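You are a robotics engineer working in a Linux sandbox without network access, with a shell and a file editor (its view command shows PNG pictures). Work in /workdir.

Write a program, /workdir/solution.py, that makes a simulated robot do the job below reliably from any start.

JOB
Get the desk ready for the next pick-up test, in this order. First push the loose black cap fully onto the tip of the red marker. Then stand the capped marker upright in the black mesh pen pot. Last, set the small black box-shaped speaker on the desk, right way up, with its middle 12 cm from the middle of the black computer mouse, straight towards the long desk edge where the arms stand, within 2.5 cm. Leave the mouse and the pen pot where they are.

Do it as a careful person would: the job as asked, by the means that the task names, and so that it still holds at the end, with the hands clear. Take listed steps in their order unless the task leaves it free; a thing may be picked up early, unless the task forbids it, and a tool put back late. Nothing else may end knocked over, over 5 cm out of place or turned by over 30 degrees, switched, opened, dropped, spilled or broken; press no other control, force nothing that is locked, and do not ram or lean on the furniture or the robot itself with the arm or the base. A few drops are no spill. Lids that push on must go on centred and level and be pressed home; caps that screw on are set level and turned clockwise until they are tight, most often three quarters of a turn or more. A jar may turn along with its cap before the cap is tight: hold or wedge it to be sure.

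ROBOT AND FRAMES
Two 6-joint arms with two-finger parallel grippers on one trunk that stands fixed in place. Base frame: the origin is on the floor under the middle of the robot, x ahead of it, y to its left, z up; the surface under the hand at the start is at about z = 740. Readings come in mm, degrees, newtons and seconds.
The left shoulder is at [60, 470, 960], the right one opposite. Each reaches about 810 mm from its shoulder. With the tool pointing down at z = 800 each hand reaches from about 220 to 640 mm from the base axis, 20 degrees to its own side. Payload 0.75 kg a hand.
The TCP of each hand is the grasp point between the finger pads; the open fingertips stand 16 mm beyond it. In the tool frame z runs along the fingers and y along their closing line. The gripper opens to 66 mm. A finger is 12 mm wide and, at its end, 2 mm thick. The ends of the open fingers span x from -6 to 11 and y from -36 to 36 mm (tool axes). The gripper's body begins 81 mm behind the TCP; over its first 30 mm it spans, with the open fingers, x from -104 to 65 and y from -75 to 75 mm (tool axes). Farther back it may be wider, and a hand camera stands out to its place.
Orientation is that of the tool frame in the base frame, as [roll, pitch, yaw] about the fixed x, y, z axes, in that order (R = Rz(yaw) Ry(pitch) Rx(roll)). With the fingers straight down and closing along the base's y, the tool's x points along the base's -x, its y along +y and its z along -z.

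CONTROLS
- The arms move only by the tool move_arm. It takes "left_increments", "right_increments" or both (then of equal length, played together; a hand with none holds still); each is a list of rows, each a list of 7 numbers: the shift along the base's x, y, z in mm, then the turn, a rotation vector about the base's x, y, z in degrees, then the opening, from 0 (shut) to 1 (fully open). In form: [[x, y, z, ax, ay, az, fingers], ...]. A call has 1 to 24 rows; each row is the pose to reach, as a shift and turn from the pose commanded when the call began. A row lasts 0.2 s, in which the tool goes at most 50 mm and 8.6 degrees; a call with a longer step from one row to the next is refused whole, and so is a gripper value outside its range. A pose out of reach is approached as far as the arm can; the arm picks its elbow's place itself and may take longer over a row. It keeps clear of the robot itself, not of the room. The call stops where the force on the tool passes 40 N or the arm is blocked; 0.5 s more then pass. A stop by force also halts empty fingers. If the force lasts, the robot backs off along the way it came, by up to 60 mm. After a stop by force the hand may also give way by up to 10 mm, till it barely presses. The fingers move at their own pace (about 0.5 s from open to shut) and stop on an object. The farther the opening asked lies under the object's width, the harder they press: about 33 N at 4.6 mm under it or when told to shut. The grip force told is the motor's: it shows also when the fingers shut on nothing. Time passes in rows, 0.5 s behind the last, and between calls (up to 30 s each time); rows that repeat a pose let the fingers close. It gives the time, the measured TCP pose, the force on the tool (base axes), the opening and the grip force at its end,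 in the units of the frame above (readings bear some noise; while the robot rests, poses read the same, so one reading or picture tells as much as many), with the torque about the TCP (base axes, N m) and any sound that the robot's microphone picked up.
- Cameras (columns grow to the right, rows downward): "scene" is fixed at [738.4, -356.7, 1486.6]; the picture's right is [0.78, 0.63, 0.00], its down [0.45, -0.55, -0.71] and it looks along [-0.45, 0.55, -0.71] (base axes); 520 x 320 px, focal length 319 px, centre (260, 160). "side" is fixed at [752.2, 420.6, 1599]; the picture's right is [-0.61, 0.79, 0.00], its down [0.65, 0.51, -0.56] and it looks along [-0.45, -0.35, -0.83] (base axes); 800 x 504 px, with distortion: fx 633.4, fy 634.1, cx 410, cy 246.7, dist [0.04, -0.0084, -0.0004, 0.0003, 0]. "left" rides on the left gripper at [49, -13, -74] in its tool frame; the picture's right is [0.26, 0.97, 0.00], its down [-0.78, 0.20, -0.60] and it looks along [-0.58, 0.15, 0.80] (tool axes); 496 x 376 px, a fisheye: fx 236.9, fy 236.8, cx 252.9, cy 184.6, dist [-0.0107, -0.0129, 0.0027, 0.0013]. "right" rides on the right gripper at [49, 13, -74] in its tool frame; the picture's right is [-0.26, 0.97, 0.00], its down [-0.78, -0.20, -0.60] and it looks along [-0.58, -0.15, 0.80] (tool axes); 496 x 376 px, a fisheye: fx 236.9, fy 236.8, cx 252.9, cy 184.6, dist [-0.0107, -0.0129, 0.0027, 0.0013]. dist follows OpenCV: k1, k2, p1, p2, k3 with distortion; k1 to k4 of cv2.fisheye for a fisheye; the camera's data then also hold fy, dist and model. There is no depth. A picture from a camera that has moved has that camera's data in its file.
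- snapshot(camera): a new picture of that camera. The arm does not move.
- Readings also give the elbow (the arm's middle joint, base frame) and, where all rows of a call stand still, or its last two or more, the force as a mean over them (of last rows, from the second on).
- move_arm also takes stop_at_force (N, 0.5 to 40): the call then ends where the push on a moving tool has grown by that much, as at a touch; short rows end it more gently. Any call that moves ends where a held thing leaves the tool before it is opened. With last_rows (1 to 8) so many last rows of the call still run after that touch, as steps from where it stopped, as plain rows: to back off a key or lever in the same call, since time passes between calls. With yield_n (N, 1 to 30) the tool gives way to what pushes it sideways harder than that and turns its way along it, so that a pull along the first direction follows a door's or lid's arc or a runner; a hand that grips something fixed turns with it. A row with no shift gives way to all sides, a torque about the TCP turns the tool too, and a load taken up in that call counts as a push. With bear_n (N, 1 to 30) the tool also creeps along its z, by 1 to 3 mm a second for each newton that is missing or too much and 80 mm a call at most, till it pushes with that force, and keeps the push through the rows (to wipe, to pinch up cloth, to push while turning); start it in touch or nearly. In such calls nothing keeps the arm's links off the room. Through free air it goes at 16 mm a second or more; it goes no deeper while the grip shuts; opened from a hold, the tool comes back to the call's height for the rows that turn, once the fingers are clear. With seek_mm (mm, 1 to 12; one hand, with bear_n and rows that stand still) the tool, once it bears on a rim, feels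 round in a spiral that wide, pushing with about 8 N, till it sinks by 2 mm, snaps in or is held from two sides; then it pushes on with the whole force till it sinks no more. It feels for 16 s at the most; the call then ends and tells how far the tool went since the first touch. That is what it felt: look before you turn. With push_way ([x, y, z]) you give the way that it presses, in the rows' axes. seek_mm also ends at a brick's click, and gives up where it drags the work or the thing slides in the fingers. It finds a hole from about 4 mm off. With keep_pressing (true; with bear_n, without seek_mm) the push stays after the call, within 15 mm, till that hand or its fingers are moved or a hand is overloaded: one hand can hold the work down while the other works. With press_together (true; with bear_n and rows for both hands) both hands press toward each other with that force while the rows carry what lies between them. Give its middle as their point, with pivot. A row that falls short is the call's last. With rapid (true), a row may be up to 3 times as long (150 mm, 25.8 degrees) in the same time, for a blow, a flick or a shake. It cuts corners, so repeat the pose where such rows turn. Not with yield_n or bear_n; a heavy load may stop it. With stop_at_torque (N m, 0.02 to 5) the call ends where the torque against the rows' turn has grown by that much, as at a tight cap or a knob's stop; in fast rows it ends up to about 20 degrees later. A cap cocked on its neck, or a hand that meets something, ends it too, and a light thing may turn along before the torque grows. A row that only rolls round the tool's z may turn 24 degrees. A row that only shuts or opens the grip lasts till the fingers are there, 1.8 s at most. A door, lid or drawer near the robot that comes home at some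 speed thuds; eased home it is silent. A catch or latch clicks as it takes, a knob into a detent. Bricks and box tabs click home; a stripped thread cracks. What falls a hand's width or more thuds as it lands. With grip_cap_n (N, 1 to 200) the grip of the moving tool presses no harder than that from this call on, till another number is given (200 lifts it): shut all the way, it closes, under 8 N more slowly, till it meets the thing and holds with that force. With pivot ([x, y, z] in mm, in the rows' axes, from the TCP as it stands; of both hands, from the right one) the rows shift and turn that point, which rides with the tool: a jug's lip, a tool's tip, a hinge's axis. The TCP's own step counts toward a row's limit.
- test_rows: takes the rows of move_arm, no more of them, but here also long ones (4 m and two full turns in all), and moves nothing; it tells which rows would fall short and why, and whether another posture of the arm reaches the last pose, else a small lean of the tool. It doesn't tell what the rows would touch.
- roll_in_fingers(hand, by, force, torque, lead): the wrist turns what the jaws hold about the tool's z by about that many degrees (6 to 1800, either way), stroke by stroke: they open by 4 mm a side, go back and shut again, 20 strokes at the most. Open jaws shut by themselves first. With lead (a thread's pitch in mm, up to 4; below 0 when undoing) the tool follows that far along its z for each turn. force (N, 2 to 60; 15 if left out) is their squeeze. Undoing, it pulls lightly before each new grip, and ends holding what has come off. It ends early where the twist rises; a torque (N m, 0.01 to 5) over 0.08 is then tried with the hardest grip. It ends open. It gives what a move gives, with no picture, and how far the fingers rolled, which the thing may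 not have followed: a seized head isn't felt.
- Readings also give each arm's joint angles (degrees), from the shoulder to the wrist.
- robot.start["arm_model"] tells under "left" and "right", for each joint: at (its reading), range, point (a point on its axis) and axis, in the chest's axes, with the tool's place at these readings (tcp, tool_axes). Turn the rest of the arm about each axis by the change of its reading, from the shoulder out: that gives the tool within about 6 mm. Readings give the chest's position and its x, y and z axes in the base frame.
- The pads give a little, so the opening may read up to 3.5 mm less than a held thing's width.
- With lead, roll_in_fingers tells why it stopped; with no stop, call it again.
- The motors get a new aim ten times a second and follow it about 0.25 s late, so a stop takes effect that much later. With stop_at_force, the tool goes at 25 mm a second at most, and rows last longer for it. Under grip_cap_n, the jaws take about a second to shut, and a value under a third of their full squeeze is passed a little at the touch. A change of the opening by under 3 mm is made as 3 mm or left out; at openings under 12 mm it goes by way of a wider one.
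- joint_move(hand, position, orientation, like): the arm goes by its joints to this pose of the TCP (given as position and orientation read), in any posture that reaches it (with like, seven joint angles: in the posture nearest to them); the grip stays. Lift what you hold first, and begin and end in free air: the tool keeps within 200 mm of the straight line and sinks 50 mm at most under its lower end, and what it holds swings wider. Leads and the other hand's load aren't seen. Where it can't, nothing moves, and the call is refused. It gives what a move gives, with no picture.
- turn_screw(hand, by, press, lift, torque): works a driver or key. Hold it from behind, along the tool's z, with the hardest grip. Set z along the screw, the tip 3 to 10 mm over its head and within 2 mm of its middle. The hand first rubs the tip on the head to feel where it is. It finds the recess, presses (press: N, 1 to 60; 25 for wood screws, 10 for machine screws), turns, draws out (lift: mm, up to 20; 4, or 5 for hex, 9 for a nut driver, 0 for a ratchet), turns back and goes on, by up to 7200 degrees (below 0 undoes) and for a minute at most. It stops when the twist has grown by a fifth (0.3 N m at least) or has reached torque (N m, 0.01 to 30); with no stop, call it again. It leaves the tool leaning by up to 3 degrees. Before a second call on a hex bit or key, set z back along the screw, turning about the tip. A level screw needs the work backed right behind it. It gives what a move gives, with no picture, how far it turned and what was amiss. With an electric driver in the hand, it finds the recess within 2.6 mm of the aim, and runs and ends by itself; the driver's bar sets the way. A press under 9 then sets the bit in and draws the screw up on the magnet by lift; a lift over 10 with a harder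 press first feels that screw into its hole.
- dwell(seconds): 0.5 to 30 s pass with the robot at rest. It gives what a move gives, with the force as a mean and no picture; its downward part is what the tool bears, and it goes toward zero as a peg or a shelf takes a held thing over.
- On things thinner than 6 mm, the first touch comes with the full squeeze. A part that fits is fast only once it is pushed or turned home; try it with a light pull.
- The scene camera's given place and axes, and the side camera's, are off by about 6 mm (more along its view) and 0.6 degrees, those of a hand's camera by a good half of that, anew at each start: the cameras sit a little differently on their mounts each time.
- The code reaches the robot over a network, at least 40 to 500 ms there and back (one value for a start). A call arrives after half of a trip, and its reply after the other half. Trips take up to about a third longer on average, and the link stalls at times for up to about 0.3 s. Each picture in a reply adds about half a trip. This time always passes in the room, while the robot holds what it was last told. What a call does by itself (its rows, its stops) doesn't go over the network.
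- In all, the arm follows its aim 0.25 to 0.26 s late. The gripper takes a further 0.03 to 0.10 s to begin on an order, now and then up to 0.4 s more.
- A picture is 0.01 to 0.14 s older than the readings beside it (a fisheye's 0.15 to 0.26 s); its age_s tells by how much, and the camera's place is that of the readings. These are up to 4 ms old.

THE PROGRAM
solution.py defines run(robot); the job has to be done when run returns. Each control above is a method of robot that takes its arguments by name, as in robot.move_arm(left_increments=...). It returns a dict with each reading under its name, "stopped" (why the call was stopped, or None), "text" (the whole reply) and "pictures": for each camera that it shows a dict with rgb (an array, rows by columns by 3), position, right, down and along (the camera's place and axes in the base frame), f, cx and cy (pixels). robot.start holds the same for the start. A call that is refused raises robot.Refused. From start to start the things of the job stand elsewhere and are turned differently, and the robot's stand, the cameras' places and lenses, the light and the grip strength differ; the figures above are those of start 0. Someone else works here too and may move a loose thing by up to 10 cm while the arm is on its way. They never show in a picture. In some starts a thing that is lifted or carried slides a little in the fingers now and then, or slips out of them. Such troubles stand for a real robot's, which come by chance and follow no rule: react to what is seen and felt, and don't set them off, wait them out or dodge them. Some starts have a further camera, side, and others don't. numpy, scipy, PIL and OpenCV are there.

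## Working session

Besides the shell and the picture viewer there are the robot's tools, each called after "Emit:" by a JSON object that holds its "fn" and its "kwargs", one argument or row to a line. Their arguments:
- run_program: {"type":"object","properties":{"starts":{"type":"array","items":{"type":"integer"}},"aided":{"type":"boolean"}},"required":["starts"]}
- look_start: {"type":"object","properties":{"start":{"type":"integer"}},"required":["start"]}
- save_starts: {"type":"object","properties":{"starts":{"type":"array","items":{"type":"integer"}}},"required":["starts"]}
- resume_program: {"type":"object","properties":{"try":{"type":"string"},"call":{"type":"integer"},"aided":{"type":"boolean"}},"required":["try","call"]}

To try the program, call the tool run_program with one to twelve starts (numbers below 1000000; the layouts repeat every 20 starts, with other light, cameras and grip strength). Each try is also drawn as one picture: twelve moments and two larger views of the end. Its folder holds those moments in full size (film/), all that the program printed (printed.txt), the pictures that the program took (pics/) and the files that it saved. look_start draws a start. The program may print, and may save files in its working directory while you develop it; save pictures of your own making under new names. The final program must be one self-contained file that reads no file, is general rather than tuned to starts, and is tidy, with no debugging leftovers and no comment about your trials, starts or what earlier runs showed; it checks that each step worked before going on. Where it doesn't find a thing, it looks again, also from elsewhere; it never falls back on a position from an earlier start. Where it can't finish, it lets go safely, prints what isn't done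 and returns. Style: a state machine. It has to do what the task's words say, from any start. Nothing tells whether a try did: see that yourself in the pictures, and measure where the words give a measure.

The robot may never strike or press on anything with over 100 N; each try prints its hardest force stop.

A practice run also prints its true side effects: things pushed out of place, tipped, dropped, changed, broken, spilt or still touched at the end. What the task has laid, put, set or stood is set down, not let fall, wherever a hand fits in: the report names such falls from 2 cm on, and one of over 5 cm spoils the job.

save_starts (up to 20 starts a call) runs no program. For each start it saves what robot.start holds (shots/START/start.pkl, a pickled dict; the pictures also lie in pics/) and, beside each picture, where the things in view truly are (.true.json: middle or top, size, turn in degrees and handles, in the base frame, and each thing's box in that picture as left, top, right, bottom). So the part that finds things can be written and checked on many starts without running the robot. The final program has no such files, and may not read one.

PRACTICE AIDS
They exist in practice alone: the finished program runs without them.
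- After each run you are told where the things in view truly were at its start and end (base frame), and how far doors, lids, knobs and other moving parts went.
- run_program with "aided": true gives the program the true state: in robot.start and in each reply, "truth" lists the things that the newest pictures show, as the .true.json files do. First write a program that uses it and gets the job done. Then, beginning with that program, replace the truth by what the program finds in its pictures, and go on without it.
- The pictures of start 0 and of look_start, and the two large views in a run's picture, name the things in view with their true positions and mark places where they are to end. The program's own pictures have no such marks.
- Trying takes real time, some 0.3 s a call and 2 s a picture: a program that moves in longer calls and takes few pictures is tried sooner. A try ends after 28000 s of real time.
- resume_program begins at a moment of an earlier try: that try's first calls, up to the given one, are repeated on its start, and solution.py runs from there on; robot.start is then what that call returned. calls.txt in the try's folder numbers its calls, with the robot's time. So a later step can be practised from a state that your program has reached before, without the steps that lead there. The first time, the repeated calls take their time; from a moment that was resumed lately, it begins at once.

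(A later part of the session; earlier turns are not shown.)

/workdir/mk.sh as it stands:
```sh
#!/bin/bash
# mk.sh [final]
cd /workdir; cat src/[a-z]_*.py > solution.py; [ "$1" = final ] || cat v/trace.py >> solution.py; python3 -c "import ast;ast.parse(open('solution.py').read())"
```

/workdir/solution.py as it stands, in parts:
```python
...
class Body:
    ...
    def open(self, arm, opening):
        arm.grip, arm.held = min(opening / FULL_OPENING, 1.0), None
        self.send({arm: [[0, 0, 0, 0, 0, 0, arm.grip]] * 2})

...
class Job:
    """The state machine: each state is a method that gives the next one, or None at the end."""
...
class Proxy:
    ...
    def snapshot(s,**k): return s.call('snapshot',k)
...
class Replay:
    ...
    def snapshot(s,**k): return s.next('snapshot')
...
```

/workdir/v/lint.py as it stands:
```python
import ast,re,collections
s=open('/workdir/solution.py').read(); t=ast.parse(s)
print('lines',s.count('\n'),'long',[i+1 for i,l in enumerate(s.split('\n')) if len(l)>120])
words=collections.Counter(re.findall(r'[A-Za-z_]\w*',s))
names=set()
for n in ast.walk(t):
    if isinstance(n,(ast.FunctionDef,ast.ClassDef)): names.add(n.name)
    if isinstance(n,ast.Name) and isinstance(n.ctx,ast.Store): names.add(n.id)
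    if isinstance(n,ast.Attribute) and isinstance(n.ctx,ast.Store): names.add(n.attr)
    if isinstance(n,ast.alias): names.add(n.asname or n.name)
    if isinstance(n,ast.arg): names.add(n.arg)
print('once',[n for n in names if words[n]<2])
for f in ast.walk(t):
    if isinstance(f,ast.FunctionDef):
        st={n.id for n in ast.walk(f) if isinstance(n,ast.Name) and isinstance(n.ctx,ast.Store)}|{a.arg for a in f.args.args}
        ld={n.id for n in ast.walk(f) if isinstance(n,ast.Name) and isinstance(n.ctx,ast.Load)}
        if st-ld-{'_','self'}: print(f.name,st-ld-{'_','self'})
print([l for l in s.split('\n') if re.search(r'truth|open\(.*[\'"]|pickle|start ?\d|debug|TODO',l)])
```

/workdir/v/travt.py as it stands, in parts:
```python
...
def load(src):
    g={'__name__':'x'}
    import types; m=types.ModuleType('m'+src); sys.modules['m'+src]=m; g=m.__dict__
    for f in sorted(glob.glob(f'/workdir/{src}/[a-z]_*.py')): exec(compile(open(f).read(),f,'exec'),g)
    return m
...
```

Emit:
{"fn": "run_program", "kwargs": {
  "starts": [421],
  "aided": true
}}

```text
start 421: the program ran to its end; ended at 638 s after 379 calls; force stops 0; side effects: none; picture: runs/067_start421/film.png
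truly, at the start (base frame, mm): red marker middle [413.0, 0.0, 746.0], turned -90.0 degrees; pen pot middle [437.0, 79.0, 789.0], turned 167.0 degrees; small speaker middle [646.0, 113.0, 750.0], turned 170.0 degrees; desk top [595.0, -350.0, 740.0], turned -90.0 degrees; computer mouse middle [505.0, -84.0, 760.0], turned -89.0 degrees; red marker cap middle [500.0, -20.0, 765.0], turned -90.0 degrees; mouse mat middle [520.0, 320.0, 742.0], turned -87.0 degrees; main mouse button middle [531.0, -71.0, 763.0], turned to -0.0 degrees (shut 0.0, open 2.0); menu mouse button middle [535.0, -96.0, 762.0], turned to -0.0 degrees (shut 0.0, open 2.0); scroll wheel middle [536.0, -83.0, 761.0], turned to -0.0 degrees (shut 0.0, open 360.0)
truly, at the end (base frame, mm): red marker middle [430.0, 64.0, 807.0], turned -109.0 degrees; pen pot middle [437.0, 79.0, 789.0], turned 167.0 degrees; small speaker middle [386.0, -86.0, 750.0], turned 152.0 degrees; desk top [595.0, -350.0, 740.0], turned -90.0 degrees; computer mouse middle [505.0, -84.0, 760.0], turned -89.0 degrees; red marker cap middle [430.0, 64.0, 857.0], turned -178.0 degrees; menu mouse button middle [535.0, -96.0, 762.0], turned to -0.0 degrees (shut 0.0, open 2.0); mouse mat middle [520.0, 320.0, 742.0], turned -87.0 degrees; scroll wheel middle [536.0, -83.0, 761.0], turned to -0.0 degrees (shut 0.0, open 360.0); main mouse button middle [531.0, -71.0, 763.0], turned to -0.0 degrees (shut 0.0, open 2.0); small usb plug middle [592.0, -362.0, 772.0], turned -2.0 degrees; round power plug middle [645.0, -384.0, 774.0], turned -2.0 degrees; seventh lead plug middle [626.0, -438.0, 785.0], turned -92.0 degrees; eighth lead plug middle [619.0, -450.0, 785.0], turned -92.0 degrees; usb cable middle [665.0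, -235.0, 747.0]; board power socket middle [645.0, -400.0, 774.0], slid to 0.0 (shut 0.0, open 0.0)
truly, parts that move: main mouse button turns from 0 (shut) to 2 (open) degrees: -0 at the start, -0 to -0 on the way, -0 at the end; menu mouse button turns from 0 (shut) to 2 (open) degrees: -0 at the start, -0 to -0 on the way, -0 at the end; scroll wheel turns from 0 (shut) to 360 (open) degrees: -0 at the start, -0 to -0 on the way, -0 at the end; board power socket slides from 0 (shut) to 0 (open) mm: 0 at the start, 0 to 0 on the way, 0 at the end; board usb socket slides from 0 (shut) to 0 (open) mm: 0 at the start, 0 to 0 on the way, 0 at the end; down arrow key slides from 0 (shut) to 2 (open) mm: -0 at the start, -0 to -0 on the way, -0 at the end; forward arrow key slides from 0 (shut) to 2 (open) mm: -0 at the start, -0 to -0 on the way, -0 at the end; back arrow key slides from 0 (shut) to 2 (open) mm: -0 at the start, -0 to -0 on the way, -0 at the end
fetch_parts: moved meanwhile: marker
fetch_parts: the fingers have not closed properly on the cap
The desk is ready.
380 calls, picks ['marker', 'marker', 'cap', 'cap', 'speaker'] pecks 3
```

```bash
cd /workdir && tail -75 runs/064_start421/calls.txt | grep move_arm | tr '\n' ';'; cat > v/x_resume.py <<'E'

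NOSIDE=False
_run=run
class Late:
    def __init__(s,r):
        old=pickle.load(open('/workdir/shots/1/start.pkl','rb')); s.Refused=r.Refused; s.move_arm=r.move_arm; s.snapshot=r.snapshot
        s.start={**{k:old[k] for k in ('arm_model','chest position')},**r.start}
        s.start['pictures']={c:r.snapshot(camera=c)['pictures'][c] for c in ('scene','side','left','right')}
_begin=Job.begin
def begin(self):
    self.capped=self.stood=True; _begin(self); return self.survey
Job.begin=begin
def run(robot): _run(Late(robot))
E
./mk.sh && cat v/x_resume.py >> solution.py
```

```text
226 378.5 s move_arm;227 379.6 s move_arm;228 380.7 s move_arm;229 382.1 s move_arm;230 383.2 s move_arm;231 384.5 s move_arm;232 386.2 s move_arm;237 396.2 s move_arm;242 404.8 s move_arm;295 497.0 s move_arm;300 504.7 s move_arm;
```

Emit:
{"fn": "resume_program", "kwargs": {
  "try": "064_start421",
  "call": 300,
  "aided": true
}}

```text
start 421: the program ran to its end; ended at 743 s after 148 calls; force stops 0; side effects: none; picture: runs/068_start421/film.png
truly, at the start (base frame, mm): red marker middle [413.0, 0.0, 746.0], turned -90.0 degrees; pen pot middle [437.0, 79.0, 789.0], turned 167.0 degrees; small speaker middle [646.0, 113.0, 750.0], turned 170.0 degrees; desk top [595.0, -350.0, 740.0], turned -90.0 degrees; computer mouse middle [505.0, -84.0, 760.0], turned -89.0 degrees; red marker cap middle [500.0, -20.0, 765.0], turned -90.0 degrees; mouse mat middle [520.0, 320.0, 742.0], turned -87.0 degrees; main mouse button middle [531.0, -71.0, 763.0], turned to -0.0 degrees (shut 0.0, open 2.0); menu mouse button middle [535.0, -96.0, 762.0], turned to -0.0 degrees (shut 0.0, open 2.0); scroll wheel middle [536.0, -83.0, 761.0], turned to -0.0 degrees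 (shut 0.0, open 360.0)
truly, at the end (base frame, mm): red marker middle [459.0, 134.0, 807.0], turned 14.0 degrees; pen pot middle [482.0, 139.0, 789.0], turned 167.0 degrees; small speaker middle [379.0, -81.0, 750.0], turned -18.0 degrees; desk top [595.0, -350.0, 740.0], turned -90.0 degrees; computer mouse middle [505.0, -84.0, 760.0], turned -89.0 degrees; red marker cap middle [449.0, 132.0, 856.0], turned -13.0 degrees; mouse mat middle [520.0, 320.0, 742.0], turned -87.0 degrees; menu mouse button middle [535.0, -96.0, 762.0], turned to -0.0 degrees (shut 0.0, open 2.0); scroll wheel middle [536.0, -83.0, 761.0], turned to -0.0 degrees (shut 0.0, open 360.0); main mouse button middle [531.0, -71.0, 763.0], turned to -0.0 degrees (shut 0.0, open 2.0); small usb plug middle [592.0, -362.0, 772.0], turned -2.0 degrees; round power plug middle [645.0, -384.0, 774.0], turned -2.0 degrees; eighth lead plug middle [619.0, -450.0, 785.0], turned -92.0 degrees; usb cable middle [665.0, -235.0, 747.0]; board power socket middle [645.0, -400.0, 774.0], slid to 0.0 (shut 0.0, open 0.0); green circuit board middle [626.0, -443.0, 769.0], turned -92.0 degrees
truly, parts that move: main mouse button turns from 0 (shut) to 2 (open) degrees: -0 at the start, -0 to -0 on the way, -0 at the end; menu mouse button turns from 0 (shut) to 2 (open) degrees: -0 at the start, -0 to -0 on the way, -0 at the end; scroll wheel turns from 0 (shut) to 360 (open) degrees: -0 at the start, -0 to -0 on the way, -0 at the end; board power socket slides from 0 (shut) to 0 (open) mm: 0 at the start, 0 to 0 on the way, 0 at the end; space key slides from 0 (shut) to 2 (open) mm: -0 at the start, -0 to -0 on the way, -0 at the end; second alt key slides from 0 (shut) to 2 (open) mm: -0 at the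 start, -0 to -0 on the way, -0 at the end; back arrow key slides from 0 (shut) to 2 (open) mm: -0 at the start, -0 to -0 on the way, -0 at the end; second ctrl key slides from 0 (shut) to 2 (open) mm: -0 at the start, -0 to -0 on the way, -0 at the end
The desk is ready.
145 calls, picks ['speaker', 'speaker'] pecks 0
```

```bash
cd /workdir && ./mk.sh final && python3 v/lint.py && cp solution.py keep_069.py && diff keep_060.py solution.py
```

```text
lines 1963 long []
once []
[]
1111c1111,1112
<         return replace(GRIPS[SPEAKER], height=GRIPS[shape].height, clear=GRIPS[shape].clear, headings=headings)
---
>         return replace(GRIPS[SPEAKER], height=GRIPS[shape].height, clear=GRIPS[shape].clear, headings=headings,
>                        pitches=GRIPS[SPEAKER].pitches + (-30,), rolls=(0, -7, 7, -14, 14))
1123a1125
>     from_above: bool = False    # the hand comes straight down to it, not along its fingers
1126c1128
<         return self.position - distance * self.axes[:, 2]
---
>         return self.position + distance * (Z if self.from_above else -self.axes[:, 2])
1167c1169
<     """The best grip on a thing."""
---
>     """The best grip on a thing, like an earlier one if any; with no room behind it, the speaker is taken from above."""
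1169,1171c1171,1179
<     ways = -np.array([0, 40, 100])[:, None, None] * axes[..., 2]
<     best, cost = cheapest(arm, positions, axes, costs + unlike(axes, like), ways, others, grips.opening)
<     return Pose(cost, positions[best], axes[best], Held(thing.shape, held_axes[best], held_origins[best]))
---
>     costs, poses = costs + unlike(axes, like and like.axes), []
>     for from_above in [like.from_above] if like else [False, True]:
>         ways = np.array([0, 40, 100])[:, None, None] * (Z if from_above else -axes[..., 2])
>         best, cost = cheapest(arm, positions, axes, costs + 8 * from_above, ways, others, grips.opening)
>         held = Held(thing.shape, held_axes[best], held_origins[best])
>         poses.append(Pose(cost, positions[best], axes[best], held, from_above))
>         if cost < 10 or thing.shape.name != 'speaker':
>             break
>     return min(poses, key=lambda pose: pose.cost)
1530a1539
>         self.alarms = Counter()     # how often each thing has seemed to have been moved
1749c1758,1761
<         """Make sure that nobody has moved a thing while the hands were on their way."""
---
>         """Make sure that nobody has moved a thing while the hands were on their way.
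> 
>         Something else may pass for a thing that a hand hides, so each further alarm takes a clearer sighting.
>         """
1755c1767,1768
<             distance = norm(found[name].xy - known.xy) if name in found else np.inf
---
>             clear = name in found and found[name].score > 0.4 * self.alarms[name]
>             distance = norm(found[name].xy - known.xy) if clear else np.inf
1763a1777
>             self.alarms.update(moved)
1845c1859
<             pose = self.feasible(plan_grasp(arm, thing, grips, self.others(name), pose.axes), name)
---
>             pose = self.feasible(plan_grasp(arm, thing, grips, self.others(name), pose), name)
```

Emit:
{"fn": "run_program", "kwargs": {
  "starts": [424,425,426,427,428,429,430,431,432,433,434,435],
  "aided": false
}}

```text
start 424: the program ran to its end; ended at 523 s after 284 calls; force stops 0; side effects: none; picture: runs/069_start424/film.png
truly, at the start (base frame, mm): red marker middle [463.0, 50.0, 746.0], turned -90.0 degrees; pen pot middle [325.0, 84.0, 789.0], turned 171.0 degrees; small speaker middle [510.0, 162.0, 750.0], turned 103.0 degrees; desk top [645.0, -300.0, 740.0], turned -90.0 degrees; computer mouse middle [677.0, 41.0, 760.0], turned -89.0 degrees; red marker cap middle [550.0, 30.0, 765.0], turned -90.0 degrees
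truly, at the end (base frame, mm): red marker middle [318.0, 73.0, 807.0], turned -125.0 degrees; pen pot middle [325.0, 84.0, 789.0], turned 171.0 degrees; small speaker middle [556.0, 41.0, 750.0], turned 142.0 degrees; desk top [645.0, -300.0, 740.0], turned -90.0 degrees; computer mouse middle [677.0, 41.0, 760.0], turned -89.0 degrees; red marker cap middle [318.0, 73.0, 857.0], turned 177.0 degrees; mouse mat middle [570.0, 370.0, 742.0], turned -87.0 degrees; small usb plug middle [642.0, -312.0, 772.0], turned -2.0 degrees; first signal lead middle [584.0, -520.0, 779.0]; first lead plug middle [556.0, -526.0, 756.0], turned -70.0 degrees; green circuit board middle [676.0, -393.0, 769.0], turned -92.0 degrees; round power plug middle [695.0, -334.0, 774.0], turned -2.0 degrees; wide tape strip middle [601.0, -476.0, 740.0], turned -90.0 degrees; board power socket middle [695.0, -350.0, 774.0], slid to 0.0 (shut 0.0, open 0.0)
truly, parts that move: left carton flap turns from 180 (shut) to 0 (open) degrees: -0 at the start, -0 to -0 on the way, -0 at the end; front carton flap turns from 180 (shut) to 0 (open) degrees: 25 at the start, 25 to 25 on the way, 25 at the end; main mouse button turns from 0 (shut) to 2 (open) degrees: -0 at the start, -0 to -0 on the way, -0 at the end; scroll wheel turns from 0 (shut) to 360 (open) degrees: -0 at the start, -0 to -0 on the way, -0 at the end; menu mouse button turns from 0 (shut) to 2 (open) degrees: -0 at the start, -0 to -0 on the way, -0 at the end; board usb socket slides from 0 (shut) to 0 (open) mm: 0 at the start, 0 to 0 on the way, 0 at the end; back arrow key slides from 0 (shut) to 2 (open) mm: -0 at the start, -0 to -0 on the way, -0 at the end; second alt key slides from 0 (shut) to 2 (open) mm: -0 at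 the start, -0 to -0 on the way, -0 at the end
The desk is ready.

start 425: the program ran to its end; ended at 503 s after 274 calls; force stops 0; side effects: small speaker was let fall 4 cm into its place; picture: runs/069_start425/film.png
truly, at the start (base frame, mm): red marker middle [413.0, -50.0, 746.0], turned -90.0 degrees; pen pot middle [375.0, 90.0, 789.0], turned -26.0 degrees; small speaker middle [578.0, 1.0, 750.0], turned -27.0 degrees; desk top [595.0, -400.0, 740.0], turned -90.0 degrees; computer mouse middle [640.0, -104.0, 760.0], turned -89.0 degrees; red marker cap middle [500.0, -70.0, 765.0], turned -90.0 degrees; mouse mat middle [520.0, 270.0, 742.0], turned -87.0 degrees
truly, at the end (base frame, mm): red marker middle [365.0, 69.0, 807.0], turned -108.0 degrees; pen pot middle [375.0, 90.0, 789.0], turned -26.0 degrees; small speaker middle [522.0, -105.0, 750.0], turned -89.0 degrees; desk top [595.0, -400.0, 740.0], turned -90.0 degrees; computer mouse middle [640.0, -104.0, 760.0], turned -89.0 degrees; red marker cap middle [361.0, 59.0, 856.0], turned -129.0 degrees; mouse mat middle [520.0, 270.0, 742.0], turned -87.0 degrees; small usb plug middle [592.0, -412.0, 772.0], turned -2.0 degrees; board usb socket middle [591.0, -449.0, 772.0], slid to 0.0 (shut 0.0, open 0.0); usb cable middle [665.0, -285.0, 747.0]; menu mouse button middle [670.0, -115.0, 762.0], turned to -0.0 degrees (shut 0.0, open 2.0); round power plug middle [645.0, -434.0, 774.0], turned -2.0 degrees; main mouse button middle [666.0, -90.0, 763.0], turned to -0.0 degrees (shut 0.0, open 2.0); scroll wheel middle [671.0, -102.0, 761.0], turned to -0.0 degrees (shut 0.0, open 360.0); board power socket middle [645.0, -450.0, 774.0], slid to 0.0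 (shut 0.0, open 0.0)
truly, parts that move: main mouse button turns from 0 (shut) to 2 (open) degrees: -0 at the start, -0 to -0 on the way, -0 at the end; scroll wheel turns from 0 (shut) to 360 (open) degrees: -0 at the start, -0 to -0 on the way, -0 at the end; menu mouse button turns from 0 (shut) to 2 (open) degrees: -0 at the start, -0 to -0 on the way, -0 at the end; second alt key slides from 0 (shut) to 2 (open) mm: -0 at the start, -0 to -0 on the way, -0 at the end; second ctrl key slides from 0 (shut) to 2 (open) mm: -0 at the start, -0 to -0 on the way, -0 at the end; space key slides from 0 (shut) to 2 (open) mm: -0 at the start, -0 to -0 on the way, -0 at the end; board usb socket slides from 0 (shut) to 0 (open) mm: 0 at the start, 0 to 0 on the way, 0 at the end; board power socket slides from 0 (shut) to 0 (open) mm: 0 at the start, 0 to 0 on the way, 0 at the end
place_speaker: the speaker has slipped out of the right hand
The desk is ready.

start 426: the program ran to its end; ended at 459 s after 247 calls; force stops 0; side effects: none; picture: runs/069_start426/film.png
truly, at the start (base frame, mm): red marker middle [413.0, 50.0, 746.0], turned -90.0 degrees; pen pot middle [291.0, 280.0, 789.0], turned -48.0 degrees; small speaker middle [495.0, 214.0, 750.0], turned 103.0 degrees; desk top [595.0, -300.0, 740.0], turned -90.0 degrees; computer mouse middle [641.0, -59.0, 760.0], turned -89.0 degrees; red marker cap middle [500.0, 30.0, 765.0], turned -90.0 degrees; mouse mat middle [520.0, 370.0, 742.0], turned -87.0 degrees; main mouse button middle [667.0, -45.0, 763.0], turned to -0.0 degrees (shut 0.0, open 2.0); scroll wheel middle [672.0, -57.0, 761.0], turned to -0.0 degrees (shut 0.0, open 360.0); menu mouse button middle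 [671.0, -70.0, 762.0], turned to -0.0 degrees (shut 0.0, open 2.0); small usb plug middle [592.0, -312.0, 772.0], turned -2.0 degrees; usb cable middle [665.0, -185.0, 747.0]
truly, at the end (base frame, mm): red marker middle [312.0, 290.0, 807.0], turned 20.0 degrees; pen pot middle [291.0, 280.0, 789.0], turned -48.0 degrees; small speaker middle [523.0, -59.0, 750.0], turned 120.0 degrees; desk top [595.0, -300.0, 740.0], turned -90.0 degrees; computer mouse middle [641.0, -59.0, 760.0], turned -89.0 degrees; red marker cap middle [321.0, 293.0, 856.0], turned 7.0 degrees; small usb plug middle [592.0, -312.0, 772.0], turned -2.0 degrees; mouse mat middle [520.0, 370.0, 742.0], turned -87.0 degrees; board usb socket middle [591.0, -349.0, 772.0], slid to 0.0 (shut 0.0, open 0.0); eighth lead plug middle [619.0, -400.0, 785.0], turned -92.0 degrees; seventh lead plug middle [626.0, -389.0, 785.0], turned -92.0 degrees; round power plug middle [645.0, -334.0, 774.0], turned -2.0 degrees; green circuit board middle [626.0, -393.0, 769.0], turned -92.0 degrees; board power socket middle [645.0, -350.0, 774.0], slid to 0.0 (shut 0.0, open 0.0); wide tape strip middle [550.0, -476.0, 740.0], turned -90.0 degrees; first signal lead middle [534.0, -520.0, 779.0]
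truly, parts that move: main mouse button turns from 0 (shut) to 2 (open) degrees: -0 at the start, -0 to -0 on the way, -0 at the end; scroll wheel turns from 0 (shut) to 360 (open) degrees: -0 at the start, -0 to -0 on the way, -0 at the end; menu mouse button turns from 0 (shut) to 2 (open) degrees: -0 at the start, -0 to -0 on the way, -0 at the end; board usb socket slides from 0 (shut) to 0 (open) mm: 0 at the start, 0 to 0 on the way, 0 at the end; back arrow key slides from 0 (shut) to 2 (open) mm: -0 at the start, -0 to -0 on the way, -0 at the end; second alt key slides from 0 (shut) to 2 (open) mm: -0 at the start, -0 to -0 on the way, -0 at the end; down arrow key slides from 0 (shut) to 2 (open) mm: -0 at the start, -0 to -0 on the way, -0 at the end; second ctrl key slides from 0 (shut) to 2 (open) mm: -0 at the start, -0 to -0 on the way, -0 at the end
fetch_parts: the fingers have not closed properly on the cap
The desk is ready.

start 427: the program ran to its end; ended at 634 s after 343 calls; force stops 0; side effects: none; picture: runs/069_start427/film.png
truly, at the start (base frame, mm): red marker middle [413.0, 0.0, 746.0], turned -90.0 degrees; pen pot middle [355.0, 294.0, 789.0], turned 42.0 degrees; small speaker middle [521.0, 143.0, 750.0], turned 22.0 degrees; desk top [595.0, -350.0, 740.0], turned -90.0 degrees; computer mouse middle [452.0, -123.0, 760.0], turned -89.0 degrees; main mouse button middle [478.0, -110.0, 763.0], turned to -0.0 degrees (shut 0.0, open 2.0); mouse mat middle [520.0, 320.0, 742.0], turned -87.0 degrees; red marker cap middle [500.0, -20.0, 765.0], turned -90.0 degrees; scroll wheel middle [483.0, -122.0, 761.0], turned to -0.0 degrees (shut 0.0, open 360.0); menu mouse button middle [482.0, -135.0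, 762.0], turned to -0.0 degrees (shut 0.0, open 2.0)
truly, at the end (base frame, mm): red marker middle [367.0, 304.0, 807.0], turned 32.0 degrees; pen pot middle [355.0, 294.0, 789.0], turned 42.0 degrees; small speaker middle [332.0, -121.0, 750.0], turned -61.0 degrees; desk top [595.0, -350.0, 740.0], turned -90.0 degrees; computer mouse middle [452.0, -123.0, 760.0], turned -89.0 degrees; red marker cap middle [367.0, 304.0, 857.0], turned -29.0 degrees; menu mouse button middle [482.0, -135.0, 762.0], turned to -0.0 degrees (shut 0.0, open 2.0); scroll wheel middle [483.0, -122.0, 761.0], turned to -0.0 degrees (shut 0.0, open 360.0); main mouse button middle [478.0, -110.0, 763.0], turned to -0.0 degrees (shut 0.0, open 2.0); mouse mat middle [520.0, 320.0, 742.0], turned -87.0 degrees; small usb plug middle [592.0, -362.0, 772.0], turned -2.0 degrees; round power plug middle [645.0, -384.0, 774.0], turned -2.0 degrees; seventh lead plug middle [626.0, -439.0, 785.0], turned -92.0 degrees; usb cable middle [665.0, -235.0, 747.0]; eighth lead plug middle [618.0, -450.0, 785.0], turned -92.0 degrees; board power socket middle [645.0, -400.0, 774.0], slid to 0.0 (shut 0.0, open 0.0)
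truly, parts that move: main mouse button turns from 0 (shut) to 2 (open) degrees: -0 at the start, -0 to -0 on the way, -0 at the end; scroll wheel turns from 0 (shut) to 360 (open) degrees: -0 at the start, -0 to -0 on the way, -0 at the end; menu mouse button turns from 0 (shut) to 2 (open) degrees: -0 at the start, -0 to -0 on the way, -0 at the end; back arrow key slides from 0 (shut) to 2 (open) mm: -0 at the start, -0 to -0 on the way, -0 at the end; second alt key slides from 0 (shut) to 2 (open) mm: -0 at the start, -0 to -0 on the way, -0 at the end; down arrow key slides from 0 (shut) to 2 (open) mm: -0 at the start, -0 to -0 on the way, -0 at the end; second ctrl key slides from 0 (shut) to 2 (open) mm: -0 at the start, -0 to -0 on the way, -0 at the end; space key slides from 0 (shut) to 2 (open) mm: -0 at the start, -0 to -0 on the way, -0 at the end
fetch_parts: moved meanwhile: marker
fetch_parts: moved meanwhile: cap
fetch_parts: moved meanwhile: cap
fetch_parts: moved meanwhile: cap
The desk is ready.

start 428: the program ran to its end; ended at 747 s after 428 calls; force stops 0; side effects: none; picture: runs/069_start428/film.png
truly, at the start (base frame, mm): red marker middle [463.0, 0.0, 746.0], turned -90.0 degrees; pen pot middle [333.0, 244.0, 789.0], turned 53.0 degrees; small speaker middle [600.0, 151.0, 750.0], turned 114.0 degrees; desk top [645.0, -350.0, 740.0], turned -90.0 degrees; computer mouse middle [503.0, -149.0, 760.0], turned -89.0 degrees; main mouse button middle [529.0, -136.0, 763.0], turned to -0.0 degrees (shut 0.0, open 2.0); scroll wheel middle [534.0, -148.0, 761.0], turned to -0.0 degrees (shut 0.0, open 360.0); menu mouse button middle [533.0, -161.0, 762.0], turned to -0.0 degrees (shut 0.0, open 2.0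); red marker cap middle [550.0, -20.0, 765.0], turned -90.0 degrees
truly, at the end (base frame, mm): red marker middle [324.0, 223.0, 807.0], turned -108.0 degrees; pen pot middle [333.0, 244.0, 789.0], turned 53.0 degrees; small speaker middle [380.0, -147.0, 750.0], turned -37.0 degrees; desk top [645.0, -350.0, 740.0], turned -90.0 degrees; computer mouse middle [503.0, -149.0, 760.0], turned -89.0 degrees; red marker cap middle [321.0, 214.0, 856.0], turned -149.0 degrees; menu mouse button middle [533.0, -161.0, 762.0], turned to -0.0 degrees (shut 0.0, open 2.0); main mouse button middle [529.0, -136.0, 763.0], turned to -0.0 degrees (shut 0.0, open 2.0); scroll wheel middle [534.0, -148.0, 761.0], turned to -0.0 degrees (shut 0.0, open 360.0); mouse mat middle [570.0, 320.0, 742.0], turned -87.0 degrees; small usb plug middle [642.0, -362.0, 772.0], turned -2.0 degrees; board usb socket middle [641.0, -399.0, 772.0], slid to 0.0 (shut 0.0, open 0.0)
truly, parts that move: main mouse button turns from 0 (shut) to 2 (open) degrees: -0 at the start, -0 to -0 on the way, -0 at the end; scroll wheel turns from 0 (shut) to 360 (open) degrees: -0 at the start, -0 to -0 on the way, -0 at the end; menu mouse button turns from 0 (shut) to 2 (open) degrees: -0 at the start, -0 to -0 on the way, -0 at the end; board usb socket slides from 0 (shut) to 0 (open) mm: 0 at the start, 0 to 0 on the way, 0 at the end; back arrow key slides from 0 (shut) to 2 (open) mm: -0 at the start, -0 to -0 on the way, -0 at the end; down arrow key slides from 0 (shut) to 2 (open) mm: -0 at the start, -0 to -0 on the way, -0 at the end; second alt key slides from 0 (shut) to 2 (open) mm: -0 at the start, -0 to -0 on the way, -0 at the end; second ctrl key slides from 0 (shut) to 2 (open) mm: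 -0 at the start, -0 to -0 on the way, -0 at the end
fetch_parts: moved meanwhile: marker
fetch_parts: the fingers have not closed properly on the cap
The desk is ready.

start 429: the program ran to its end; ended at 410 s after 229 calls; force stops 0; side effects: none; picture: runs/069_start429/film.png
truly, at the start (base frame, mm): red marker middle [413.0, -50.0, 746.0], turned -90.0 degrees; pen pot middle [267.0, 40.0, 789.0], turned 10.0 degrees; small speaker middle [570.0, -69.0, 750.0], turned -155.0 degrees; desk top [595.0, -400.0, 740.0], turned -90.0 degrees; computer mouse middle [617.0, -146.0, 760.0], turned -89.0 degrees; red marker cap middle [500.0, -70.0, 765.0], turned -90.0 degrees; mouse mat middle [520.0, 270.0, 742.0], turned -87.0 degrees
truly, at the end (base frame, mm): red marker middle [252.0, 22.0, 807.0], turned -124.0 degrees; pen pot middle [267.0, 40.0, 789.0], turned 10.0 degrees; small speaker middle [501.0, -143.0, 750.0], turned 152.0 degrees; desk top [595.0, -400.0, 740.0], turned -90.0 degrees; computer mouse middle [617.0, -146.0, 760.0], turned -89.0 degrees; red marker cap middle [247.0, 14.0, 856.0], turned 160.0 degrees; mouse mat middle [520.0, 270.0, 742.0], turned -87.0 degrees; small usb plug middle [592.0, -412.0, 772.0], turned -2.0 degrees; menu mouse button middle [647.0, -157.0, 762.0], turned to -0.0 degrees (shut 0.0, open 2.0); main mouse button middle [643.0, -132.0, 763.0], turned to -0.0 degrees (shut 0.0, open 2.0); scroll wheel middle [648.0, -144.0, 761.0], turned to -0.0 degrees (shut 0.0, open 360.0); usb cable middle [665.0, -285.0, 747.0]; round power plug middle [645.0, -434.0, 774.0], turned -2.0 degrees; board power socket middle [645.0, -450.0, 774.0], slid to 0.0 (shut 0.0, open 0.0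); seventh lead plug middle [626.0, -489.0, 785.0], turned -92.0 degrees; eighth lead plug middle [618.0, -500.0, 785.0], turned -92.0 degrees
truly, parts that move: main mouse button turns from 0 (shut) to 2 (open) degrees: -0 at the start, -0 to -0 on the way, -0 at the end; scroll wheel turns from 0 (shut) to 360 (open) degrees: -0 at the start, -0 to -0 on the way, -0 at the end; menu mouse button turns from 0 (shut) to 2 (open) degrees: -0 at the start, -0 to -0 on the way, -0 at the end; back arrow key slides from 0 (shut) to 2 (open) mm: -0 at the start, -0 to -0 on the way, -0 at the end; second alt key slides from 0 (shut) to 2 (open) mm: -0 at the start, -0 to -0 on the way, -0 at the end; down arrow key slides from 0 (shut) to 2 (open) mm: -0 at the start, -0 to -0 on the way, -0 at the end; second ctrl key slides from 0 (shut) to 2 (open) mm: -0 at the start, -0 to -0 on the way, -0 at the end; space key slides from 0 (shut) to 2 (open) mm: -0 at the start, -0 to -0 on the way, -0 at the end
The desk is ready.

start 430: the program ran to its end; ended at 693 s after 412 calls; force stops 1, the hardest at 40 N; side effects: none; picture: runs/069_start430/film.png
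truly, at the start (base frame, mm): red marker middle [413.0, -50.0, 746.0], turned -90.0 degrees; pen pot middle [330.0, 43.0, 789.0], turned -43.0 degrees; small speaker middle [571.0, 5.0, 750.0], turned -35.0 degrees; desk top [595.0, -400.0, 740.0], turned -90.0 degrees; computer mouse middle [429.0, -190.0, 760.0], turned -89.0 degrees; main mouse button middle [455.0, -177.0, 763.0], turned to -0.0 degrees (shut 0.0, open 2.0); scroll wheel middle [460.0, -189.0, 761.0], turned to -0.0 degrees (shut 0.0, open 360.0); menu mouse button middle [459.0, -202.0, 762.0], turned to -0.0 degrees (shut 0.0, open 2.0); red marker cap middle [500.0, -70.0, 765.0], turned -90.0 degrees; mouse mat middle [520.0, 270.0, 742.0], turned -87.0 degrees
truly, at the end (base frame, mm): red marker middle [342.0, 63.0, 807.0], turned 152.0 degrees; pen pot middle [330.0, 43.0, 789.0], turned -43.0 degrees; small speaker middle [308.0, -188.0, 750.0], turned -140.0 degrees; desk top [595.0, -400.0, 740.0], turned -90.0 degrees; computer mouse middle [429.0, -190.0, 760.0], turned -89.0 degrees; red marker cap middle [347.0, 71.0, 856.0], turned -21.0 degrees; menu mouse button middle [459.0, -202.0, 762.0], turned to -0.0 degrees (shut 0.0, open 2.0); main mouse button middle [455.0, -177.0, 763.0], turned to -0.0 degrees (shut 0.0, open 2.0); scroll wheel middle [460.0, -189.0, 761.0], turned to -0.0 degrees (shut 0.0, open 360.0); mouse mat middle [520.0, 270.0, 742.0], turned -87.0 degrees; small usb plug middle [592.0, -412.0, 772.0], turned -2.0 degrees; board usb socket middle [591.0, -449.0, 772.0], slid to 0.0 (shut 0.0, open 0.0); usb cable middle [665.0, -285.0, 747.0]; round power plug middle [645.0, -434.0, 774.0], turned -2.0 degrees; board power socket middle [645.0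, -450.0, 774.0], slid to 0.0 (shut 0.0, open 0.0); seventh lead plug middle [626.0, -488.0, 785.0], turned -92.0 degrees
truly, parts that move: main mouse button turns from 0 (shut) to 2 (open) degrees: -0 at the start, -0 to -0 on the way, -0 at the end; scroll wheel turns from 0 (shut) to 360 (open) degrees: -0 at the start, -0 to -0 on the way, -0 at the end; menu mouse button turns from 0 (shut) to 2 (open) degrees: -0 at the start, -0 to -0 on the way, -0 at the end; board usb socket slides from 0 (shut) to 0 (open) mm: 0 at the start, 0 to 0 on the way, 0 at the end; space key slides from 0 (shut) to 2 (open) mm: -0 at the start, -0 to -0 on the way, -0 at the end; alt key slides from 0 (shut) to 2 (open) mm: -0 at the start, -0 to -0 on the way, -0 at the end; board power socket slides from 0 (shut) to 0 (open) mm: 0 at the start, 0 to 0 on the way, 0 at the end; m key slides from 0 (shut) to 2 (open) mm: -0 at the start, -0 to -0 on the way, -0 at the end
fetch_parts: the marker is not where it was
pass_on: stopped in row 7 (right hand): the force on the tool passed its limit at 40 N (the readings are from after the stop); the commanded pose is now the measured one
The desk is ready.

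start 431: the program ran to its end; ended at 535 s after 318 calls; force stops 0; side effects: none; picture: runs/069_start431/film.png
truly, at the start (base frame, mm): red marker middle [413.0, 0.0, 746.0], turned -90.0 degrees; pen pot middle [310.0, 211.0, 789.0], turned -20.0 degrees; small speaker middle [463.0, 53.0, 750.0], turned -14.0 degrees; desk top [595.0, -350.0, 740.0], turned -90.0 degrees; computer mouse middle [423.0, -187.0, 760.0], turned -89.0 degrees; main mouse button middle [449.0, -174.0, 763.0], turned to -0.0 degrees (shut 0.0, open 2.0); scroll wheel middle [454.0, -186.0, 761.0], turned to -0.0 degrees (shut 0.0, open 360.0); menu mouse button middle [453.0, -199.0, 762.0], turned to -0.0 degrees (shut 0.0, open 2.0); red marker cap middle [500.0, -20.0, 765.0], turned -90.0 degrees
truly, at the end (base frame, mm): red marker middle [331.0, 219.0, 807.0], turned 21.0 degrees; pen pot middle [310.0, 211.0, 789.0], turned -20.0 degrees; small speaker middle [301.0, -183.0, 750.0], turned -170.0 degrees; desk top [595.0, -350.0, 740.0], turned -90.0 degrees; computer mouse middle [423.0, -187.0, 760.0], turned -89.0 degrees; red marker cap middle [341.0, 223.0, 856.0], turned -5.0 degrees; menu mouse button middle [453.0, -199.0, 762.0], turned to -0.0 degrees (shut 0.0, open 2.0); main mouse button middle [449.0, -174.0, 763.0], turned to -0.0 degrees (shut 0.0, open 2.0); scroll wheel middle [454.0, -186.0, 761.0], turned to -0.0 degrees (shut 0.0, open 360.0); mouse mat middle [520.0, 320.0, 742.0], turned -87.0 degrees; small usb plug middle [592.0, -362.0, 772.0], turned -2.0 degrees; round power plug middle [645.0, -384.0, 774.0], turned -2.0 degrees; seventh lead plug middle [626.0, -439.0, 785.0], turned -92.0 degrees; eighth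 lead plug middle [618.0, -450.0, 785.0], turned -92.0 degrees; usb cable middle [665.0, -235.0, 747.0]; board power socket middle [645.0, -400.0, 774.0], slid to 0.0 (shut 0.0, open 0.0)
truly, parts that move: main mouse button turns from 0 (shut) to 2 (open) degrees: -0 at the start, -0 to -0 on the way, -0 at the end; scroll wheel turns from 0 (shut) to 360 (open) degrees: -0 at the start, -0 to -0 on the way, -0 at the end; menu mouse button turns from 0 (shut) to 2 (open) degrees: -0 at the start, -0 to -0 on the way, -0 at the end; space key slides from 0 (shut) to 2 (open) mm: -0 at the start, -0 to -0 on the way, -0 at the end; board power socket slides from 0 (shut) to 0 (open) mm: 0 at the start, 0 to 0 on the way, 0 at the end; board usb socket slides from 0 (shut) to 0 (open) mm: 0 at the start, 0 to 0 on the way, 0 at the end; second alt key slides from 0 (shut) to 2 (open) mm: -0 at the start, -0 to -0 on the way, -0 at the end; second ctrl key slides from 0 (shut) to 2 (open) mm: -0 at the start, -0 to -0 on the way, -0 at the end
fetch_parts: moved meanwhile: marker
The desk is ready.

start 432: the program ran to its end; ended at 414 s after 226 calls; force stops 0; side effects: none; picture: runs/069_start432/film.png
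truly, at the start (base frame, mm): red marker middle [413.0, -50.0, 746.0], turned -90.0 degrees; pen pot middle [320.0, 239.0, 789.0], turned 173.0 degrees; small speaker middle [554.0, 105.0, 750.0], turned -147.0 degrees; desk top [595.0, -400.0, 740.0], turned -90.0 degrees; computer mouse middle [604.0, -85.0, 760.0], turned -89.0 degrees; mouse mat middle [520.0, 270.0, 742.0], turned -87.0 degrees; red marker cap middle [500.0, -70.0, 765.0], turned -90.0 degrees
truly, at the end (base frame, mm): red marker middle [339.0, 247.0, 806.0], turned 24.0 degrees; pen pot middle [320.0, 239.0, 789.0], turned 173.0 degrees; small speaker middle [485.0, -94.0, 750.0], turned -156.0 degrees; desk top [595.0, -400.0, 740.0], turned -90.0 degrees; computer mouse middle [604.0, -85.0, 760.0], turned -89.0 degrees; red marker cap middle [352.0, 252.0, 855.0], turned 4.0 degrees; mouse mat middle [520.0, 270.0, 742.0], turned -87.0 degrees; small usb plug middle [592.0, -412.0, 772.0], turned -2.0 degrees; board usb socket middle [591.0, -449.0, 772.0], slid to 0.0 (shut 0.0, open 0.0); menu mouse button middle [634.0, -96.0, 762.0], turned to -0.0 degrees (shut 0.0, open 2.0); scroll wheel middle [635.0, -83.0, 761.0], turned to -0.0 degrees (shut 0.0, open 360.0); main mouse button middle [630.0, -71.0, 763.0], turned to -0.0 degrees (shut 0.0, open 2.0); usb cable middle [665.0, -285.0, 747.0]; round power plug middle [645.0, -434.0, 774.0], turned -2.0 degrees; board power socket middle [645.0, -450.0, 774.0], slid to 0.0 (shut 0.0, open 0.0); seventh lead plug middle [626.0, -489.0, 785.0], turned -92.0 degrees
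truly, parts that move: main mouse button turns from 0 (shut) to 2 (open) degrees: -0 at the start, -0 to -0 on the way, -0 at the end; scroll wheel turns from 0 (shut) to 360 (open) degrees: -0 at the start, -0 to -0 on the way, -0 at the end; menu mouse button turns from 0 (shut) to 2 (open) degrees: -0 at the start, -0 to -0 on the way, -0 at the end; second alt key slides from 0 (shut) to 2 (open) mm: -0 at the start, -0 to -0 on the way, -0 at the end; second ctrl key slides from 0 (shut) to 2 (open) mm: -0 at the start, -0 to -0 on the way, -0 at the end; space key slides from 0 (shut) to 2 (open) mm: -0 at the start, -0 to -0 on the way, -0 at the end; forward arrow key slides from 0 (shut) to 2 (open) mm: -0 at the start, -0 to -0 on the way, -0 at the end; board usb socket slides from 0 (shut) to 0 (open) mm: 0 at the start, 0 to 0 on the way, 0 at the end
The desk is ready.

start 433: the program ran to its end; ended at 521 s after 249 calls; force stops 0; side effects: none; picture: runs/069_start433/film.png
truly, at the start (base frame, mm): red marker middle [463.0, 50.0, 746.0], turned -90.0 degrees; pen pot middle [452.0, 180.0, 789.0], turned -35.0 degrees; small speaker middle [674.0, 130.0, 750.0], turned -29.0 degrees; desk top [645.0, -300.0, 740.0], turned -90.0 degrees; computer mouse middle [665.0, -48.0, 760.0], turned -89.0 degrees; red marker cap middle [550.0, 30.0, 765.0], turned -90.0 degrees; main mouse button middle [691.0, -35.0, 763.0], turned to -0.0 degrees (shut 0.0, open 2.0); menu mouse button middle [695.0, -60.0, 762.0], turned to -0.0 degrees (shut 0.0, open 2.0); scroll wheel middle [696.0, -47.0, 761.0], turned to -0.0 degrees (shut 0.0, open 360.0)
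truly, at the end (base frame, mm): red marker middle [472.0, 193.0, 807.0], turned 31.0 degrees; pen pot middle [452.0, 180.0, 789.0], turned -35.0 degrees; small speaker middle [544.0, -56.0, 750.0], turned -34.0 degrees; desk top [645.0, -300.0, 740.0], turned -90.0 degrees; computer mouse middle [665.0, -48.0, 760.0], turned -89.0 degrees; red marker cap middle [480.0, 197.0, 856.0], turned -37.0 degrees; mouse mat middle [570.0, 370.0, 742.0], turned -87.0 degrees; small usb plug middle [642.0, -312.0, 772.0], turned -2.0 degrees; green circuit board middle [676.0, -393.0, 769.0], turned -92.0 degrees; first signal lead middle [584.0, -520.0, 779.0]; first lead plug middle [556.0, -526.0, 756.0], turned -70.0 degrees; wide tape strip middle [601.0, -476.0, 740.0], turned -90.0 degrees; board power socket middle [695.0, -350.0, 774.0], slid to 0.0 (shut 0.0, open 0.0)
truly, parts that move: main mouse button turns from 0 (shut) to 2 (open) degrees: -0 at the start, -0 to -0 on the way, -0 at the end; menu mouse button turns from 0 (shut) to 2 (open) degrees: -0 at the start, -0 to -0 on the way, -0 at the end; scroll wheel turns from 0 (shut) to 360 (open) degrees: -0 at the start, -0 to -0 on the way, -0 at the end; back arrow key slides from 0 (shut) to 2 (open) mm: -0 at the start, -0 to -0 on the way, -0 at the end; down arrow key slides from 0 (shut) to 2 (open) mm: -0 at the start, -0 to -0 on the way, -0 at the end; second alt key slides from 0 (shut) to 2 (open) mm: -0 at the start, -0 to -0 on the way, -0 at the end; second ctrl key slides from 0 (shut) to 2 (open) mm: -0 at the start, -0 to -0 on the way, -0 at the end; forward arrow key slides from 0 (shut) to 2 (open) mm: -0 at the start, -0 to -0 on the way, -0 at the end
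The desk is ready.

start 434: the program ran to its end; ended at 592 s after 329 calls; force stops 0; side effects: none; picture: runs/069_start434/film.png
truly, at the start (base frame, mm): red marker middle [413.0, -50.0, 746.0], turned -90.0 degrees; pen pot middle [297.0, 88.0, 789.0], turned -51.0 degrees; small speaker middle [490.0, 101.0, 750.0], turned -113.0 degrees; desk top [595.0, -400.0, 740.0], turned -90.0 degrees; computer mouse middle [476.0, -202.0, 760.0], turned -89.0 degrees; main mouse button middle [502.0, -189.0, 763.0], turned to -0.0 degrees (shut 0.0, open 2.0); red marker cap middle [500.0, -70.0, 765.0], turned -90.0 degrees; scroll wheel middle [507.0, -201.0, 761.0], turned to -0.0 degrees (shut 0.0, open 360.0); menu mouse button middle [506.0, -214.0, 762.0], turned to -0.0 degrees (shut 0.0, open 2.0); mouse mat middle [520.0, 270.0, 742.0], turned -87.0 degrees
truly, at the end (base frame, mm): red marker middle [262.0, 63.0, 807.0], turned -6.0 degrees; pen pot middle [239.0, 65.0, 789.0], turned -51.0 degrees; small speaker middle [366.0, -196.0, 750.0], turned 141.0 degrees; desk top [595.0, -400.0, 740.0], turned -90.0 degrees; computer mouse middle [476.0, -202.0, 760.0], turned -89.0 degrees; red marker cap middle [272.0, 63.0, 856.0], turned -22.0 degrees; menu mouse button middle [506.0, -214.0, 762.0], turned to -0.0 degrees (shut 0.0, open 2.0); main mouse button middle [502.0, -189.0, 763.0], turned to -0.0 degrees (shut 0.0, open 2.0); scroll wheel middle [507.0, -201.0, 761.0], turned to -0.0 degrees (shut 0.0, open 360.0); mouse mat middle [520.0, 270.0, 742.0], turned -87.0 degrees; small usb plug middle [592.0, -412.0, 772.0], turned -2.0 degrees; usb cable middle [665.0, -285.0, 747.0]; round power plug middle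 [645.0, -434.0, 774.0], turned -2.0 degrees; board power socket middle [645.0, -450.0, 774.0], slid to 0.0 (shut 0.0, open 0.0); seventh lead plug middle [626.0, -488.0, 785.0], turned -92.0 degrees; eighth lead plug middle [619.0, -500.0, 785.0], turned -92.0 degrees
truly, parts that move: main mouse button turns from 0 (shut) to 2 (open) degrees: -0 at the start, -0 to -0 on the way, -0 at the end; scroll wheel turns from 0 (shut) to 360 (open) degrees: -0 at the start, -0 to -0 on the way, -0 at the end; menu mouse button turns from 0 (shut) to 2 (open) degrees: -0 at the start, -0 to -0 on the way, -0 at the end; board usb socket slides from 0 (shut) to 0 (open) mm: 0 at the start, 0 to 0 on the way, 0 at the end; board power socket slides from 0 (shut) to 0 (open) mm: 0 at the start, 0 to 0 on the way, 0 at the end; back arrow key slides from 0 (shut) to 2 (open) mm: -0 at the start, -0 to -0 on the way, -0 at the end; second alt key slides from 0 (shut) to 2 (open) mm: -0 at the start, -0 to -0 on the way, -0 at the end; space key slides from 0 (shut) to 2 (open) mm: -0 at the start, -0 to -0 on the way, -0 at the end
fetch_parts: moved meanwhile: pot
survey: moved meanwhile: pot
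The desk is ready.

start 435: the program ran to its end; ended at 656 s after 348 calls; force stops 2, the hardest at 40 N; side effects: none; picture: runs/069_start435/film.png
truly, at the start (base frame, mm): red marker middle [413.0, 0.0, 746.0], turned -90.0 degrees; pen pot middle [328.0, 128.0, 789.0], turned 178.0 degrees; small speaker middle [452.0, 123.0, 750.0], turned 170.0 degrees; desk top [595.0, -350.0, 740.0], turned -90.0 degrees; computer mouse middle [553.0, -145.0, 760.0], turned -89.0 degrees; red marker cap middle [500.0, -20.0, 765.0], turned -90.0 degrees; main mouse button middle [579.0, -132.0, 763.0], turned to -0.0 degrees (shut 0.0, open 2.0); menu mouse button middle [583.0, -157.0, 762.0], turned to -0.0 degrees (shut 0.0, open 2.0); scroll wheel middle [584.0, -144.0, 761.0], turned to -0.0 degrees (shut 0.0, open 360.0); mouse mat middle [520.0, 320.0, 742.0], turned -87.0 degrees
truly, at the end (base frame, mm): red marker middle [348.0, 137.0, 807.0], turned 21.0 degrees; pen pot middle [328.0, 128.0, 789.0], turned 178.0 degrees; small speaker middle [431.0, -150.0, 750.0], turned -32.0 degrees; desk top [595.0, -350.0, 740.0], turned -90.0 degrees; computer mouse middle [553.0, -145.0, 760.0], turned -89.0 degrees; red marker cap middle [359.0, 142.0, 855.0], turned -7.0 degrees; mouse mat middle [520.0, 320.0, 742.0], turned -87.0 degrees; menu mouse button middle [583.0, -157.0, 762.0], turned to -0.0 degrees (shut 0.0, open 2.0); main mouse button middle [579.0, -132.0, 763.0], turned to -0.0 degrees (shut 0.0, open 2.0); scroll wheel middle [584.0, -144.0, 761.0], turned to -0.0 degrees (shut 0.0, open 360.0); small usb plug middle [592.0, -362.0, 772.0], turned -2.0 degrees; round power plug middle [645.0, -384.0, 774.0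], turned -2.0 degrees; usb cable middle [665.0, -235.0, 747.0]; board power socket middle [645.0, -400.0, 774.0], slid to 0.0 (shut 0.0, open 0.0); green circuit board middle [626.0, -443.0, 769.0], turned -92.0 degrees; wide tape strip middle [551.0, -526.0, 740.0], turned -90.0 degrees
truly, parts that move: main mouse button turns from 0 (shut) to 2 (open) degrees: -0 at the start, -0 to -0 on the way, -0 at the end; menu mouse button turns from 0 (shut) to 2 (open) degrees: -0 at the start, -0 to -0 on the way, -0 at the end; scroll wheel turns from 0 (shut) to 360 (open) degrees: -0 at the start, -0 to -0 on the way, -0 at the end; back arrow key slides from 0 (shut) to 2 (open) mm: -0 at the start, -0 to -0 on the way, -0 at the end; second alt key slides from 0 (shut) to 2 (open) mm: -0 at the start, -0 to -0 on the way, -0 at the end; down arrow key slides from 0 (shut) to 2 (open) mm: -0 at the start, -0 to -0 on the way, -0 at the end; second ctrl key slides from 0 (shut) to 2 (open) mm: -0 at the start, -0 to -0 on the way, -0 at the end; board power socket slides from 0 (shut) to 0 (open) mm: 0 at the start, 0 to 0 on the way, 0 at the end
fetch_parts: moved meanwhile: marker
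pass_on: stopped in row 5 (left hand): the force on the tool passed its limit at 40 N (the readings are from after the stop); the commanded pose is now the measured one
pass_on: stopped in row 2 (left hand): the force on the tool passed its limit at 40 N (the readings are from after the stop); the commanded pose is now the measured one
The desk is ready.
```

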